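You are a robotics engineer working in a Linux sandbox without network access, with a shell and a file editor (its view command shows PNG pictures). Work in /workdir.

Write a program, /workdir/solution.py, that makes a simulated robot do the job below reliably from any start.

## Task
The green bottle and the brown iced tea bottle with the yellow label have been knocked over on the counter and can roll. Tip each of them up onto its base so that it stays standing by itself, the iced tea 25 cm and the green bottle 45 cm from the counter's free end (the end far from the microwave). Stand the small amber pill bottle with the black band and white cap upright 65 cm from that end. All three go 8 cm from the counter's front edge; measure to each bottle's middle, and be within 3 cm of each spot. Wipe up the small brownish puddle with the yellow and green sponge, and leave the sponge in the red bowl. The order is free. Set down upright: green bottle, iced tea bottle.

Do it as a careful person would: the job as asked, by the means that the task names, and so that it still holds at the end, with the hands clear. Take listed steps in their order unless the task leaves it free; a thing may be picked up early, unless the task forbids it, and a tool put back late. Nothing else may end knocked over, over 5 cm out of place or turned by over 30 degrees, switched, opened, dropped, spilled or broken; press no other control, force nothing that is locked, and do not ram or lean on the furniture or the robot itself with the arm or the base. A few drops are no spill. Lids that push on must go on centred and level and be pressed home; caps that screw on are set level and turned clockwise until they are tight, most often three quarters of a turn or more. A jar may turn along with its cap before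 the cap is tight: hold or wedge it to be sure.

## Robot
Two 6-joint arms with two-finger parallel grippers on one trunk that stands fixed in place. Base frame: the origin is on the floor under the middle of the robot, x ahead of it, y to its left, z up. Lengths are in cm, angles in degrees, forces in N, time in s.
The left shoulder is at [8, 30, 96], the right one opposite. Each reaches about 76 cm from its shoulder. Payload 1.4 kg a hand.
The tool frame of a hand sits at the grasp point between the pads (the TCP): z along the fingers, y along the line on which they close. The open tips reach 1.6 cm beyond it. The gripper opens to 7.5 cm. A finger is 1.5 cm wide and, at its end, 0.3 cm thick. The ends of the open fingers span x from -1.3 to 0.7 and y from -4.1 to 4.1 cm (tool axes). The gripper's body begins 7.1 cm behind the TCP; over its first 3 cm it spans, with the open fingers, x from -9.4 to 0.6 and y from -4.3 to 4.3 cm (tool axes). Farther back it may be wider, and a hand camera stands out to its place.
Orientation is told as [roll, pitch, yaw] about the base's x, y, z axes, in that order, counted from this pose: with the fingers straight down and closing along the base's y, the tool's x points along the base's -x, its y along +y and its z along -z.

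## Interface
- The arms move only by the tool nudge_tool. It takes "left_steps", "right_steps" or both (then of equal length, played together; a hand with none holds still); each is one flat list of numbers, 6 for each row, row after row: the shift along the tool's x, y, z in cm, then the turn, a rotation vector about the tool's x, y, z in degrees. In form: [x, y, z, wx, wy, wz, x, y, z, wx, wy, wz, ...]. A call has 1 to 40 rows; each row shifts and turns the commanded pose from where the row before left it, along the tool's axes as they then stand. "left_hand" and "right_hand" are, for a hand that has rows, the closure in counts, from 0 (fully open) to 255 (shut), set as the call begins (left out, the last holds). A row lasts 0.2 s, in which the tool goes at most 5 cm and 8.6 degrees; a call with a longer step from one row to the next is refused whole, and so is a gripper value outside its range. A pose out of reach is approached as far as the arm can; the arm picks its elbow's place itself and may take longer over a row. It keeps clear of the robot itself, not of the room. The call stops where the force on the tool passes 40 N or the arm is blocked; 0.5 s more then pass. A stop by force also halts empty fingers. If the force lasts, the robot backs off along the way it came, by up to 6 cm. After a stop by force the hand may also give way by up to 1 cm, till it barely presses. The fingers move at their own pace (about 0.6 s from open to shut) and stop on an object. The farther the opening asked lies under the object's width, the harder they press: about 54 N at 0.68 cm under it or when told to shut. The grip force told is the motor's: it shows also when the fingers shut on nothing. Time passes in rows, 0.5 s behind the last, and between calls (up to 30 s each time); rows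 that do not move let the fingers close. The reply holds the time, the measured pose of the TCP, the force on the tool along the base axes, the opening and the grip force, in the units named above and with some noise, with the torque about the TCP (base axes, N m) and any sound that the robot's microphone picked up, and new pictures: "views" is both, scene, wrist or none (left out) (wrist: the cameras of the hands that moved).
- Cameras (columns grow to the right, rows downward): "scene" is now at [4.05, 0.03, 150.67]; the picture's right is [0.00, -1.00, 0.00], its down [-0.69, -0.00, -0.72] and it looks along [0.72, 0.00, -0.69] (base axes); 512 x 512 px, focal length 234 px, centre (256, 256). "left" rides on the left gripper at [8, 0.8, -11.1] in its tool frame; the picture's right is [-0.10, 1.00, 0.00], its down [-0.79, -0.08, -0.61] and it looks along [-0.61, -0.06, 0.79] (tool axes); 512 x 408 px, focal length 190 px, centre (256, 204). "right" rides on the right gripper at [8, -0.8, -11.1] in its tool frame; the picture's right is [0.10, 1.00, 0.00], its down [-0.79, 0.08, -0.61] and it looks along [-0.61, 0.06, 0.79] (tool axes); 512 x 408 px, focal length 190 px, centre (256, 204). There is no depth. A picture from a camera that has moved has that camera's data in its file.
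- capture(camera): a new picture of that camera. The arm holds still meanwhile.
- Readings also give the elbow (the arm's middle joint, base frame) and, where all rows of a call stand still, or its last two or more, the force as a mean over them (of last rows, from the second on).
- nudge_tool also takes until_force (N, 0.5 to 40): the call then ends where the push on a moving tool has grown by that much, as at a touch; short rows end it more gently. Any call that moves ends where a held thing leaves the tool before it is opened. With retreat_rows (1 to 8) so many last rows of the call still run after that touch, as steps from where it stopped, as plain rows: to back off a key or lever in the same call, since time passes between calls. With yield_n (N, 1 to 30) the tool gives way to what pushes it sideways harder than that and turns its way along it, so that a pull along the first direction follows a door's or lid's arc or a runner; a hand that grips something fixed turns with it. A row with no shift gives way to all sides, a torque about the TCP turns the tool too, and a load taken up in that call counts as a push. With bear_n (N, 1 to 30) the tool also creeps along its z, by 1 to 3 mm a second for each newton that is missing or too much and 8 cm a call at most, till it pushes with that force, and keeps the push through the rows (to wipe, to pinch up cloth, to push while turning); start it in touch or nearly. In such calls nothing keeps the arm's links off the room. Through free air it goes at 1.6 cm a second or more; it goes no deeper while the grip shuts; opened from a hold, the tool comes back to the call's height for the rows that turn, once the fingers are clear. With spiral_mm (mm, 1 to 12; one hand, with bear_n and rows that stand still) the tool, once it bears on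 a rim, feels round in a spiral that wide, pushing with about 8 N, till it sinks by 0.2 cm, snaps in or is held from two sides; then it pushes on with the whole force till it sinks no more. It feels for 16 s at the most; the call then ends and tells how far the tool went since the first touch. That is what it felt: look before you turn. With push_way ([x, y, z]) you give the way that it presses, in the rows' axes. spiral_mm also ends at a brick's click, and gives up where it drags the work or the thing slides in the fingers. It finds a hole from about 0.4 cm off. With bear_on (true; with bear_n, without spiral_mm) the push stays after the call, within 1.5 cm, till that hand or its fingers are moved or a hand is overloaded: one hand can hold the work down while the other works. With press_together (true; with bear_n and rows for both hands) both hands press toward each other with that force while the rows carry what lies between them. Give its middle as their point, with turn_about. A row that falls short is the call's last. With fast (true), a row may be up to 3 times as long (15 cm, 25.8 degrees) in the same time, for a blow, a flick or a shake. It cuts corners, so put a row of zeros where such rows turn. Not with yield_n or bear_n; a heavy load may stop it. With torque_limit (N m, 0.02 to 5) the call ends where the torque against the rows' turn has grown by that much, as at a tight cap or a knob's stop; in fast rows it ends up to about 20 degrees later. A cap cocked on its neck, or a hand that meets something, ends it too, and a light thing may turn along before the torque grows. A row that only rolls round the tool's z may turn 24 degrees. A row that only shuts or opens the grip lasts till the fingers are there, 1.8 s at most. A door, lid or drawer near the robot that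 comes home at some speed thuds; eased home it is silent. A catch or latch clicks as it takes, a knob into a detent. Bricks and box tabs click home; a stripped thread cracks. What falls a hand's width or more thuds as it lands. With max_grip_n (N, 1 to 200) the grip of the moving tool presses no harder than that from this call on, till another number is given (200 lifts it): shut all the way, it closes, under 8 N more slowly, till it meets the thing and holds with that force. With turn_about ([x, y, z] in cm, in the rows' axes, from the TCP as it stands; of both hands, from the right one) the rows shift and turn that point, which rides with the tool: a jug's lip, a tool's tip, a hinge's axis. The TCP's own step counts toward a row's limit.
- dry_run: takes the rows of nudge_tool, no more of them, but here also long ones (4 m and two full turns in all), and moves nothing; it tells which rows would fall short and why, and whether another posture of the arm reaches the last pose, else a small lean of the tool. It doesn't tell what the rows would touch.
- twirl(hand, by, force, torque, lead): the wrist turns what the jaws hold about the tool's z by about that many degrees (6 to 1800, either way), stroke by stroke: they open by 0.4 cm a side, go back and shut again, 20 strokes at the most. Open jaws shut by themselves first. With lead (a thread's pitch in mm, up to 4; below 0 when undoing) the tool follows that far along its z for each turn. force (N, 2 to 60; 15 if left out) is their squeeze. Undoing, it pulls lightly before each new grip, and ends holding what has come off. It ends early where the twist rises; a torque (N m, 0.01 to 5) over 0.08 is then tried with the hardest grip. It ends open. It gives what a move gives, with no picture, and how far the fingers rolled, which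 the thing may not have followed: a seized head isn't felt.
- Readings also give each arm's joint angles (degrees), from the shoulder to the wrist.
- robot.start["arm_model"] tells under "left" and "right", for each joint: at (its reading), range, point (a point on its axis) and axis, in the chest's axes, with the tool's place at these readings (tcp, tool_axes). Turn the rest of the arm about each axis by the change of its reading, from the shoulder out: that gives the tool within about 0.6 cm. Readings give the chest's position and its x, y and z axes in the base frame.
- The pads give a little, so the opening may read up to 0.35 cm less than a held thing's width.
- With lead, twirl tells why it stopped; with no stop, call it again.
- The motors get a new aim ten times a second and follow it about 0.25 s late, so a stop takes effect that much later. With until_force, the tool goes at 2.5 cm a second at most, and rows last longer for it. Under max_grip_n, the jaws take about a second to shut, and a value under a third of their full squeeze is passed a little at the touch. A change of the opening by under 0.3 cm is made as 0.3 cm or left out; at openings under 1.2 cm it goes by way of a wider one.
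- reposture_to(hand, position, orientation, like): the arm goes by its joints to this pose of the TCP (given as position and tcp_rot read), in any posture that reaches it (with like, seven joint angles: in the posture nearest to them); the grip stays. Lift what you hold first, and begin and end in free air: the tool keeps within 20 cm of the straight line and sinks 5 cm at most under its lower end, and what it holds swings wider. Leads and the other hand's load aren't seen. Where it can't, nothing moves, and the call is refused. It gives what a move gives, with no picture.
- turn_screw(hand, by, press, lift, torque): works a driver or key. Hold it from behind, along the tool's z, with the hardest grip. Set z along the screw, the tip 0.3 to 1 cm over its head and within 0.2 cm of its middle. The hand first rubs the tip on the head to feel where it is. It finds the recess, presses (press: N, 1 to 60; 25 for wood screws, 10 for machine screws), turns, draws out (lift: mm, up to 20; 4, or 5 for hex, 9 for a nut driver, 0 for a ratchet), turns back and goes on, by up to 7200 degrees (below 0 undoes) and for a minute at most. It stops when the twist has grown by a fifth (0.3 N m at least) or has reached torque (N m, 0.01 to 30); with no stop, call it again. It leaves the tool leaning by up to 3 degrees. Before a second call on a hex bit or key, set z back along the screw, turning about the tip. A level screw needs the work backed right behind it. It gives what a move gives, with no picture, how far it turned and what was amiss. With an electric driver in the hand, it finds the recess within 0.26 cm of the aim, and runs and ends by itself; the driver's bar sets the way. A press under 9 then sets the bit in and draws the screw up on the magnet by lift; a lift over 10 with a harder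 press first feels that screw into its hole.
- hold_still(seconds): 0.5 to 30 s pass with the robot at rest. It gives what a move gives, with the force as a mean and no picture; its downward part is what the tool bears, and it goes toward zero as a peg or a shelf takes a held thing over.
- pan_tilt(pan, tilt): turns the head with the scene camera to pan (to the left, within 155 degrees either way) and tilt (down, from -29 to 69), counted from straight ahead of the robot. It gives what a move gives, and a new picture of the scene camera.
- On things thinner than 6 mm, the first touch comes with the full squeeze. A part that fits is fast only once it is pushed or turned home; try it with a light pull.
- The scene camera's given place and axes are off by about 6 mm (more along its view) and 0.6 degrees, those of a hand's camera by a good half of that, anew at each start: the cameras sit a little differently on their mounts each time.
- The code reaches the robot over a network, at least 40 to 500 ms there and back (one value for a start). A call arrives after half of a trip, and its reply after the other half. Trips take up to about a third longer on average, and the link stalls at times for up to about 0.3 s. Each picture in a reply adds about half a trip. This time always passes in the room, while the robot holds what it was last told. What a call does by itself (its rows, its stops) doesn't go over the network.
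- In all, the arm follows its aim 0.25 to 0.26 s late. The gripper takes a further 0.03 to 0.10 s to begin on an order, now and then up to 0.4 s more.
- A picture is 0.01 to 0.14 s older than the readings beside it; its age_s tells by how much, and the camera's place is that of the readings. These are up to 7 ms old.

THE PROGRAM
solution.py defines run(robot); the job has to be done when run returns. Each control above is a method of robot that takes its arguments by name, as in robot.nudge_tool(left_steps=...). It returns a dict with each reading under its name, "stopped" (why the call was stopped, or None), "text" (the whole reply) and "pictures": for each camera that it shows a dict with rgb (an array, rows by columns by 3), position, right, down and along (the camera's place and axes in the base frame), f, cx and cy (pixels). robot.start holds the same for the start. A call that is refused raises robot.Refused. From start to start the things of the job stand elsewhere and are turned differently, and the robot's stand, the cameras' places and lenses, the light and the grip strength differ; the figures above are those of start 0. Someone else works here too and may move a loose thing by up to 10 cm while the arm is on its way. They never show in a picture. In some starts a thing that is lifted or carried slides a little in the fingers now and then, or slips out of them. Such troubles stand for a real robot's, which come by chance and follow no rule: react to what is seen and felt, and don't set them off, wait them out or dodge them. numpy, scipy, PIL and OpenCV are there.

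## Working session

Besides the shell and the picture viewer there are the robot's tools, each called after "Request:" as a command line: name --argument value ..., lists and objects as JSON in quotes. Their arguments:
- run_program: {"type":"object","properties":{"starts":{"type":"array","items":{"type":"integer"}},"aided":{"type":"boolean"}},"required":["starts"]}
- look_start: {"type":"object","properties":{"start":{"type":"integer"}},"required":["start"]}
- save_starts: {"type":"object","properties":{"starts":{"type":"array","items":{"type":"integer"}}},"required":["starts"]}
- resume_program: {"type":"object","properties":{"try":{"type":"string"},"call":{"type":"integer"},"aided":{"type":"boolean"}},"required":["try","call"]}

Start 0 reads:
time: 0.0
left_position: [30.94, 30.05, 103.29]
left_tcp_rot: [-0.3, -1.0, 0.0]
left_wrist_force: [0.0, 0.0, -0.3]
left_moment: [0.02, 0.02, -0.04]
left_grip_width: 7.5
left_grip_force: 0.0
left_joint angles: [-0.3, 4.8, 0.0, 87.3, 86.9, 89.7, -0.3]
left_elbow: [10.2, 30.0, 122.3]
right_position: [23.54, -46.18, 103.42]
right_tcp_rot: [-0.2, 0.4, -0.5]
right_wrist_force: [-0.3, 0.7, 0.0]
right_moment: [-0.03, 0.0, -0.04]
right_grip_width: 7.5
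right_grip_force: 0.0
right_joint angles: [-36.2, 1.5, 0.0, 90.8, 87.9, 90.4, -35.7]
right_elbow: [8.2, -31.6, 122.41]
chest position: [-0.0, -0.01, 96.0]
chest axes: [[1.0, 0.0, 0.0], [0.0, 1.0, 0.0], [0.0, 0.0, 1.0]]
head pan, tilt: [0.2, 43.8]
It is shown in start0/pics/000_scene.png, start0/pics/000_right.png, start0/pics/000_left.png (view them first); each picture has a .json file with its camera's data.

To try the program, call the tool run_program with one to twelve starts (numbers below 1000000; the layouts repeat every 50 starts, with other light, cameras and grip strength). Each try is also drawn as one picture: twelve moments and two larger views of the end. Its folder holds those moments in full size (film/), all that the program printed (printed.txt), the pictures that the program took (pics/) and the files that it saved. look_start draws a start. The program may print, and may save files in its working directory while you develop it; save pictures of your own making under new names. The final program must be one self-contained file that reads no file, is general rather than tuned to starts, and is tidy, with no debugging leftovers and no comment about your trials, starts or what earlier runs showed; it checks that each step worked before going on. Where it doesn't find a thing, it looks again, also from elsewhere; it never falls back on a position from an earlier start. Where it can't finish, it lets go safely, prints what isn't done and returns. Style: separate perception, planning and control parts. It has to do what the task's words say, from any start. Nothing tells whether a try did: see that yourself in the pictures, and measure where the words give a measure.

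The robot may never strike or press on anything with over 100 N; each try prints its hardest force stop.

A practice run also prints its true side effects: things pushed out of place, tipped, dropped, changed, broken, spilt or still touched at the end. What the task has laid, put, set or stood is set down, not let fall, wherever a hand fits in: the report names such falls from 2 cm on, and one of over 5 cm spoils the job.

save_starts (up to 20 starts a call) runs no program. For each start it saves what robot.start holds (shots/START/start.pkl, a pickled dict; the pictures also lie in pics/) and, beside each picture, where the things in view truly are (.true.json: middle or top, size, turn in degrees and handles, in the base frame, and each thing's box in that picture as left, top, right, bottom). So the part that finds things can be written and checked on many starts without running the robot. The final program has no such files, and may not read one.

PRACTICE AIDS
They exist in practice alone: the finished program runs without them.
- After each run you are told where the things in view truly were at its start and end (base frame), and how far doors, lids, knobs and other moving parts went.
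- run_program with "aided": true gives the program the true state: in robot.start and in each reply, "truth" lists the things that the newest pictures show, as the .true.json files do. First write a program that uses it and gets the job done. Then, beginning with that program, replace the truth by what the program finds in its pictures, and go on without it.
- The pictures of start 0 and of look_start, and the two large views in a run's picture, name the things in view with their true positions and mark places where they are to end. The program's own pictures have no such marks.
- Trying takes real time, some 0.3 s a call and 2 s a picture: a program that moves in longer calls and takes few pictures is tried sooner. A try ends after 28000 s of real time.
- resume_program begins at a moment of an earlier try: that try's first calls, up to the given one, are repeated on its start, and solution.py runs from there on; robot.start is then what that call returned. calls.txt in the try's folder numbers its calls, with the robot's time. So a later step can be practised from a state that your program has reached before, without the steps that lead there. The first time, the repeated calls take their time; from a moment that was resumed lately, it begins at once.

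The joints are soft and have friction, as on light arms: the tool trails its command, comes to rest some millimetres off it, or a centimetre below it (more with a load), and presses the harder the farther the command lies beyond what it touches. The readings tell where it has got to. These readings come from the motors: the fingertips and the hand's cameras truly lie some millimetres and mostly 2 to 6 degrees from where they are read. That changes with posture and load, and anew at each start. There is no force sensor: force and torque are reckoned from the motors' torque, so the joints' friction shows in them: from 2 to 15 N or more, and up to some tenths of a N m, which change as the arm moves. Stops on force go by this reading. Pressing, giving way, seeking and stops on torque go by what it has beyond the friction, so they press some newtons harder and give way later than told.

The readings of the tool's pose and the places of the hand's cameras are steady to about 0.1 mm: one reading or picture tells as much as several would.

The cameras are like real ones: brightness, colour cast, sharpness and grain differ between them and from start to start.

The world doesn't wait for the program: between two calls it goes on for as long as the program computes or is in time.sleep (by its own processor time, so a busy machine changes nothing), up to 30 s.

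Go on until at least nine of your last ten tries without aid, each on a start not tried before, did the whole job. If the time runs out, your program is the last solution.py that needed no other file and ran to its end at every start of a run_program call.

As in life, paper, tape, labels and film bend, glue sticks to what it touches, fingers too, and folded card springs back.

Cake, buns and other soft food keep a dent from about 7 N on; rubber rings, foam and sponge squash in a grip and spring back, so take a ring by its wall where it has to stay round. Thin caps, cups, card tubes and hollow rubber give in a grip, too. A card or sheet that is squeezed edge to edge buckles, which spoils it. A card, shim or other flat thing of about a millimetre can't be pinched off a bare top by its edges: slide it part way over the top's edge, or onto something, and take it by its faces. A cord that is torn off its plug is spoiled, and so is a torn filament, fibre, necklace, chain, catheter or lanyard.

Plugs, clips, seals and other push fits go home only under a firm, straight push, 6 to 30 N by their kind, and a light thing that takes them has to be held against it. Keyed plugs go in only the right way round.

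```bash
cd /workdir; ls -laR . | head -50; cat start0/pics/*.json; nproc; free -g; python3 -c "import sys, numpy, scipy, cv2, PIL; print(sys.version, numpy.__version__, scipy.__version__, cv2.__version__)"; pip list 2>/dev/null
```

```text
.:
total 16
drwxr-xr-x  4 agent agent 4096 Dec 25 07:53 .
drwxr-xr-x 22 root  root  4096 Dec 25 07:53 ..
drwxr-xr-x  2 agent agent 4096 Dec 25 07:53 pics
drwxr-xr-x  3 agent agent 4096 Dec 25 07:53 start0

./pics:
total 8
drwxr-xr-x 2 agent agent 4096 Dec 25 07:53 .
drwxr-xr-x 4 agent agent 4096 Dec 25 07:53 ..

./start0:
total 12
drwxr-xr-x 3 agent agent 4096 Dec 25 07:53 .
drwxr-xr-x 4 agent agent 4096 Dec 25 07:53 ..
drwxr-xr-x 2 agent agent 4096 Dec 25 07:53 pics

./start0/pics:
total 940
drwxr-xr-x 2 agent agent   4096 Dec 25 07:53 .
drwxr-xr-x 3 agent agent   4096 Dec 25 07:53 ..
-rw-r--r-- 1 agent agent    197 Jan  1  1970 000_left.json
-rw-r--r-- 1 agent agent 322088 Jan  1  1970 000_left.png
-rw-r--r-- 1 agent agent    197 Jan  1  1970 000_right.json
-rw-r--r-- 1 agent agent 231257 Jan  1  1970 000_right.png
-rw-r--r-- 1 agent agent    191 Jan  1  1970 000_scene.json
-rw-r--r-- 1 agent agent 383793 Jan  1  1970 000_scene.png
{"position": [22.63, 30.81, 114.26], "right": [0.098, 0.9952, -0.0046], "down": [0.7759, -0.0735, 0.6265], "along": [0.6232, -0.0649, -0.7794], "f": 189.5, "cx": 256.0, "cy": 204.0, "age_s": 0.039}{"position": [15.68, -46.83, 114.68], "right": [-0.0887, 0.9961, -0.0036], "down": [0.7915, 0.0727, 0.607], "along": [0.6048, 0.0511, -0.7948], "f": 189.5, "cx": 256.0, "cy": 204.0, "age_s": 0.038}{"position": [4.05, 0.03, 150.67], "right": [0.0039, -1.0, 0.0], "down": [-0.6923, -0.0027, -0.7216], "along": [0.7216, 0.0028, -0.6923], "f": 234.2, "cx": 256.0, "cy": 256.0, "age_s": 0.033}2
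               total        used        free      shared  buff/cache   available
Mem:               3           0           3           0           0           3
Swap:              0           0           0
3.13.15 (main, Aug  5 2026, 12:25:43) [GCC 15.3.0] 2.3.5 1.16.1 4.12.0
```

View /workdir/start0/pics/000_scene.png

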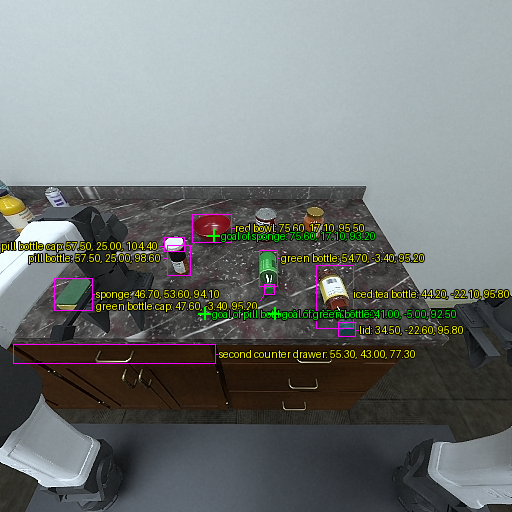

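View /workdir/start0/pics/000_right.png

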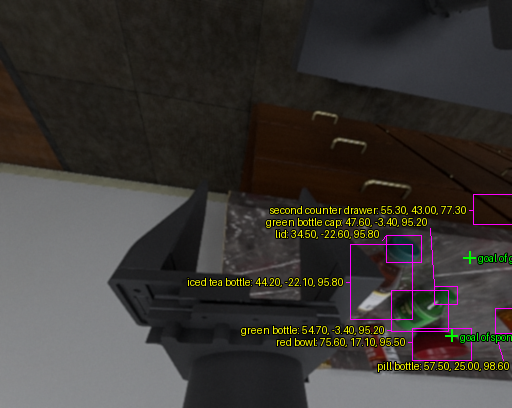

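View /workdir/start0/pics/000_left.png

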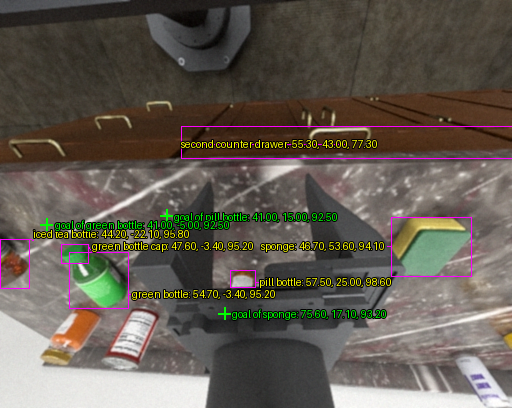

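Request:
save_starts --starts '[0,1,2,3,4,5,6,7,8,9,10,11,12,13,14,15,16,17,18,19]'

```text
shots/0: start.pkl, pics/000_scene.true.json, pics/000_right.true.json, pics/000_left.true.json
shots/1: start.pkl, pics/000_scene.true.json, pics/000_right.true.json, pics/000_left.true.json
shots/2: start.pkl, pics/000_scene.true.json, pics/000_right.true.json, pics/000_left.true.json
shots/3: start.pkl, pics/000_scene.true.json, pics/000_right.true.json, pics/000_left.true.json
shots/4: start.pkl, pics/000_scene.true.json, pics/000_right.true.json, pics/000_left.true.json
shots/5: start.pkl, pics/000_scene.true.json, pics/000_right.true.json, pics/000_left.true.json
shots/6: start.pkl, pics/000_scene.true.json, pics/000_right.true.json, pics/000_left.true.json
shots/7: start.pkl, pics/000_scene.true.json, pics/000_right.true.json, pics/000_left.true.json
shots/8: start.pkl, pics/000_scene.true.json, pics/000_right.true.json, pics/000_left.true.json
shots/9: start.pkl, pics/000_scene.true.json, pics/000_right.true.json, pics/000_left.true.json
shots/10: start.pkl, pics/000_scene.true.json, pics/000_right.true.json, pics/000_left.true.json
shots/11: start.pkl, pics/000_scene.true.json, pics/000_right.true.json, pics/000_left.true.json
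shots/12: start.pkl, pics/000_scene.true.json, pics/000_right.true.json, pics/000_left.true.json
shots/13: start.pkl, pics/000_scene.true.json, pics/000_right.true.json, pics/000_left.true.json
shots/14: start.pkl, pics/000_scene.true.json, pics/000_right.true.json, pics/000_left.true.json
shots/15: start.pkl, pics/000_scene.true.json, pics/000_right.true.json, pics/000_left.true.json
shots/16: start.pkl, pics/000_scene.true.json, pics/000_right.true.json, pics/000_left.true.json
shots/17: start.pkl, pics/000_scene.true.json, pics/000_right.true.json, pics/000_left.true.json
shots/18: start.pkl, pics/000_scene.true.json, pics/000_right.true.json, pics/000_left.true.json
shots/19: start.pkl, pics/000_scene.true.json, pics/000_right.true.json, pics/000_left.true.json
```

```bash
cd /workdir; ls -R shots/0; python3 -c "
import json,pickle
for c in ['scene','left','right']:
    print(json.dumps(json.load(open(f'shots/0/pics/000_{c}.true.json'))))
d=pickle.load(open('shots/0/start.pkl','rb'))
for k,v in d.items():
    if k=='pictures':
        for c,p in v.items(): print(c,{a:(b if a!='rgb' else (b.shape,b.dtype)) for a,b in p.items()})
    else: print(k,':',v)
"
```

```text
shots/0:
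pics
start.pkl

shots/0/pics:
000_left.json
000_left.png
000_left.true.json
000_right.json
000_right.png
000_right.true.json
000_scene.json
000_scene.png
000_scene.true.json
{"time_s": 0.0, "things": [{"name": "pill bottle", "centre": [57.5, 25.0, 98.6], "size": [4.7, 4.7, 12.1], "yaw": 0.0, "tilt": 0, "foot_top_z": [92.5, 104.6], "box": [167, 245, 190, 275]}, {"name": "counter top", "top": [68.5, 17.0, 92.5], "size": [67.0, 130.0], "yaw": 0.0}, {"name": "green bottle", "centre": [54.7, -3.4, 95.2], "size": [5.4, 5.4, 14.9], "yaw": -88.0, "tilt": 90, "foot_top_z": [92.2, 98.2], "box": [259, 250, 277, 286]}, {"name": "iced tea bottle", "centre": [44.2, -22.1, 95.8], "size": [6.6, 6.6, 20.3], "yaw": -87.0, "tilt": 90, "foot_top_z": [91.7, 99.9], "box": [316, 265, 353, 328]}, {"name": "sponge", "centre": [46.7, 53.6, 94.1], "corners": [[42.4, 56.8, 94.2], [42.1, 50.8, 92.8], [51.0, 50.4, 92.8], [51.3, 56.4, 92.8]], "top_z": 95.7, "box": [54, 278, 92, 310]}, {"name": "red bowl", "centre": [75.6, 17.1, 95.5], "size": [14.1, 13.7, 5.9], "yaw": -159.0, "tilt": 0, "foot_top_z": [92.5, 98.4], "box": [192, 214, 231, 242]}, {"name": "pill bottle cap", "centre": [57.5, 25.0, 104.4], "size": [5.4, 5.4, 1.1], "yaw": 0.0, "tilt": 0, "foot_top_z": [103.8, 104.9], "box": [164, 237, 184, 251]}, {"name": "lid", "centre": [34.5, -22.6, 95.8], "size": [4.1, 4.1, 1.5], "yaw": -87.0, "tilt": 90, "foot_top_z": [93.3, 98.3], "box": [338, 322, 355, 336]}, {"name": "green bottle cap", "centre": [47.6, -3.4, 95.2], "size": [3.0, 3.0, 1.5], "yaw": -88.0, "tilt": 90, "foot_top_z": [93.5, 96.9], "box": [264, 284, 274, 294]}, {"name": "second counter drawer", "centre": [55.3, 43.0, 77.3], "handles": [[32.7, 43.0, 79.6]], "moves": "slides", "axis": [-1.0, 0.0, 0.0], "now": 0.0, "shut_open": [0.0, 40.0],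 "box": [13, 344, 215, 363]}]}
{"time_s": 0.0, "things": [{"name": "pill bottle", "centre": [57.5, 25.0, 98.6], "size": [4.7, 4.7, 12.1], "yaw": 0.0, "tilt": 0, "foot_top_z": [92.5, 104.6], "box": [230, 270, 255, 287]}, {"name": "counter top", "top": [68.5, 17.0, 92.5], "size": [67.0, 130.0], "yaw": 0.0}, {"name": "green bottle", "centre": [54.7, -3.4, 95.2], "size": [5.4, 5.4, 14.9], "yaw": -88.0, "tilt": 90, "foot_top_z": [92.2, 98.2], "box": [69, 252, 128, 308]}, {"name": "iced tea bottle", "centre": [44.2, -22.1, 95.8], "size": [6.6, 6.6, 20.3], "yaw": -87.0, "tilt": 90, "foot_top_z": [91.7, 99.9], "box": [0, 239, 29, 288]}, {"name": "sponge", "centre": [46.7, 53.6, 94.1], "corners": [[42.4, 56.8, 94.2], [42.1, 50.8, 92.8], [51.0, 50.4, 92.8], [51.3, 56.4, 92.8]], "top_z": 95.7, "box": [391, 217, 471, 276]}, {"name": "red bowl", "centre": [75.6, 17.1, 95.5], "size": [14.1, 13.7, 5.9], "yaw": -159.0, "tilt": 0, "foot_top_z": [92.5, 98.4]}, {"name": "pill bottle cap", "centre": [57.5, 25.0, 104.4], "size": [5.4, 5.4, 1.1], "yaw": 0.0, "tilt": 0, "foot_top_z": [103.8, 104.9]}, {"name": "lid", "centre": [34.5, -22.6, 95.8], "size": [4.1, 4.1, 1.5], "yaw": -87.0, "tilt": 90, "foot_top_z": [93.3, 98.3]}, {"name": "green bottle cap", "centre": [47.6, -3.4, 95.2], "size": [3.0, 3.0, 1.5], "yaw": -88.0, "tilt": 90, "foot_top_z": [93.5, 96.9], "box": [61, 244, 88, 263]}, {"name": "second counter drawer", "centre": [55.3, 43.0, 77.3], "handles": [[32.7, 43.0, 79.6]], "moves": "slides", "axis": [-1.0, 0.0, 0.0], "now": 0.0, "shut_open": [0.0, 40.0], "box": [181, 126, 512, 158]}]}
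{"time_s": 0.0, "things": [{"name": "pill bottle", "centre": [57.5, 25.0, 98.6], "size": [4.7, 4.7, 12.1], "yaw": 0.0, "tilt": 0, "foot_top_z": [92.5, 104.6], "box": [495, 308, 512, 333]}, {"name": "counter top", "top": [68.5, 17.0, 92.5], "size": [67.0, 130.0], "yaw": 0.0}, {"name": "green bottle", "centre": [54.7, -3.4, 95.2], "size": [5.4, 5.4, 14.9], "yaw": -88.0, "tilt": 90, "foot_top_z": [92.2, 98.2], "box": [391, 290, 448, 331]}, {"name": "iced tea bottle", "centre": [44.2, -22.1, 95.8], "size": [6.6, 6.6, 20.3], "yaw": -87.0, "tilt": 90, "foot_top_z": [91.7, 99.9], "box": [350, 244, 412, 319]}, {"name": "sponge", "centre": [46.7, 53.6, 94.1], "corners": [[42.4, 56.8, 94.2], [42.1, 50.8, 92.8], [51.0, 50.4, 92.8], [51.3, 56.4, 92.8]], "top_z": 95.7}, {"name": "red bowl", "centre": [75.6, 17.1, 95.5], "size": [14.1, 13.7, 5.9], "yaw": -159.0, "tilt": 0, "foot_top_z": [92.5, 98.4], "box": [412, 328, 471, 360]}, {"name": "pill bottle cap", "centre": [57.5, 25.0, 104.4], "size": [5.4, 5.4, 1.1], "yaw": 0.0, "tilt": 0, "foot_top_z": [103.8, 104.9]}, {"name": "lid", "centre": [34.5, -22.6, 95.8], "size": [4.1, 4.1, 1.5], "yaw": -87.0, "tilt": 90, "foot_top_z": [93.3, 98.3], "box": [386, 235, 421, 262]}, {"name": "green bottle cap", "centre": [47.6, -3.4, 95.2], "size": [3.0, 3.0, 1.5], "yaw": -88.0, "tilt": 90, "foot_top_z": [93.5, 96.9], "box": [434, 286, 457, 304]}, {"name": "second counter drawer", "centre": [55.3, 43.0, 77.3], "handles": [[32.7, 43.0, 79.6]], "moves": "slides", "axis": [-1.0, 0.0, 0.0], "now": 0.0, "shut_open": [0.0, 40.0], "box": [473, 194, 512, 224]}]}
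stopped : None
text : time: 0.0
left_position: [30.94, 30.05, 103.29]
left_tcp_rot: [-0.3, -1.0, 0.0]
left_wrist_force: [0.0, 0.0, -0.3]
left_moment: [0.02, 0.02, -0.04]
left_grip_width: 7.5
left_grip_force: 0.0
left_joint angles: [-0.3, 4.8, 0.0, 87.3, 86.9, 89.7, -0.3]
left_elbow: [10.2, 30.0, 122.3]
right_position: [23.54, -46.18, 103.42]
right_tcp_rot: [-0.2, 0.4, -0.5]
right_wrist_force: [-0.3, 0.7, 0.0]
right_moment: [-0.03, 0.0, -0.04]
right_grip_width: 7.5
right_grip_force: 0.0
right_joint angles: [-36.2, 1.5, 0.0, 90.8, 87.9, 90.4, -35.7]
right_elbow: [8.2, -31.6, 122.41]
chest position: [-0.0, -0.01, 96.0]
chest axes: [[1.0, 0.0, 0.0], [0.0, 1.0, 0.0], [0.0, 0.0, 1.0]]
head pan, tilt: [0.2, 43.8]
time : 0.0
left_position : [30.94, 30.05, 103.29]
left_tcp_rot : [-0.3, -1.0, 0.0]
left_wrist_force : [0.0, 0.0, -0.3]
left_moment : [0.02, 0.02, -0.04]
left_grip_width : 7.5
left_grip_force : 0.0
left_joint angles : [-0.3, 4.8, 0.0, 87.3, 86.9, 89.7, -0.3]
left_elbow : [10.2, 30.0, 122.3]
right_position : [23.54, -46.18, 103.42]
right_tcp_rot : [-0.2, 0.4, -0.5]
right_wrist_force : [-0.3, 0.7, 0.0]
right_moment : [-0.03, 0.0, -0.04]
right_grip_width : 7.5
right_grip_force : 0.0
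right_joint angles : [-36.2, 1.5, 0.0, 90.8, 87.9, 90.4, -35.7]
right_elbow : [8.2, -31.6, 122.41]
chest position : [-0.0, -0.01, 96.0]
chest axes : [[1.0, 0.0, 0.0], [0.0, 1.0, 0.0], [0.0, 0.0, 1.0]]
head pan, tilt : [0.2, 43.8]
scene {'position': array([4.0500e+00, 3.0000e-02, 1.5067e+02]), 'right': array([ 0.0039, -1.    ,  0.    ]), 'down': array([-0.6923, -0.0027, -0.7216]), 'along': array([ 0.7216,  0.0028, -0.6923]), 'f': 234.2, 'cx': 256.0, 'cy': 256.0, 'age_s': 0.033, 'rgb': ((512, 512, 3), dtype('uint8'))}
right {'position': array([ 15.68, -46.83, 114.68]), 'right': array([-0.0887,  0.9961, -0.0036]), 'down': array([0.7915, 0.0727, 0.607 ]), 'along': array([ 0.6048,  0.0511, -0.7948]), 'f': 189.5, 'cx': 256.0, 'cy': 204.0, 'age_s': 0.038, 'rgb': ((408, 512, 3), dtype('uint8'))}
left {'position': array([ 22.63,  30.81, 114.26]), 'right': array([ 0.098 ,  0.9952, -0.0046]), 'down': array([ 0.7759, -0.0735,  0.6265]), 'along': array([ 0.6232, -0.0649, -0.7794]), 'f': 189.5, 'cx': 256.0, 'cy': 204.0, 'age_s': 0.039, 'rgb': ((408, 512, 3), dtype('uint8'))}
arm_model : {'left': {'at': [-0.29, 4.83, 0.0, 87.32, 86.9, 89.66, -0.3], 'range': [[-148.0, 173.0], [-88.0, 118.0], [0.0, 0.0], [2.0, 175.0], [-88.0, 88.0], [2.0, 178.0], [-118.0, 118.0]], 'point': [[6.0, 30.0, -4.09], [8.0, 30.01, 0.0], [8.0, 30.01, 0.0], [10.23, 30.02, 26.31], [34.93, 30.14, 31.38], [39.0, 30.17, 24.05], [35.11, 30.13, 20.45]], 'axis': [[0.0, 0.0, -1.0], [-0.0051, 1.0, 0.0], [0.0, 0.0, 0.0], [-0.0051, 1.0, 0.0], [-0.0051, 1.0, 0.0], [0.9999, 0.0051, 0.0165], [-0.0166, 0.0059, 0.9998]], 'slides': [False, False, False, False, False, False, False], 'tcp': [30.93, 30.05, 7.28], 'tool_axes': [[-0.9999, 0.0002, -0.0166], [0.0003, 1.0, -0.0059], [0.0166, -0.0059, -0.9998]]}, 'right': {'at': [-36.21, 1.46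, 0.0, 90.84, 87.92, 90.43, -35.7], 'range': [[-148.0, 173.0], [-88.0, 118.0], [0.0, 0.0], [2.0, 175.0], [-88.0, 88.0], [2.0, 178.0], [-118.0, 118.0]], 'point': [[6.0, -30.0, -4.09], [7.62, -31.18, 0.0], [7.62, -31.18, 0.0], [8.16, -31.58, 26.39], [28.1, -46.18, 31.4], [31.27, -48.5, 23.99], [28.05, -46.18, 20.47]], 'axis': [[0.0, 0.0, 1.0], [0.5907, 0.8069, 0.0], [0.0, 0.0, 0.0], [0.5907, 0.8069, 0.0], [0.5907, 0.8069, 0.0], [-0.8069, 0.5907, 0.0039], [-0.0076, -0.0037, -1.0]], 'slides': [False, False, False, False, False, False, False], 'tcp': [23.55, -46.19, 7.41], 'tool_axes': [[-0.9999, 0.0088, 0.0075], [0.0088, 1.0, -0.0038], [-0.0076, -0.0037, -1.0]]}}
```

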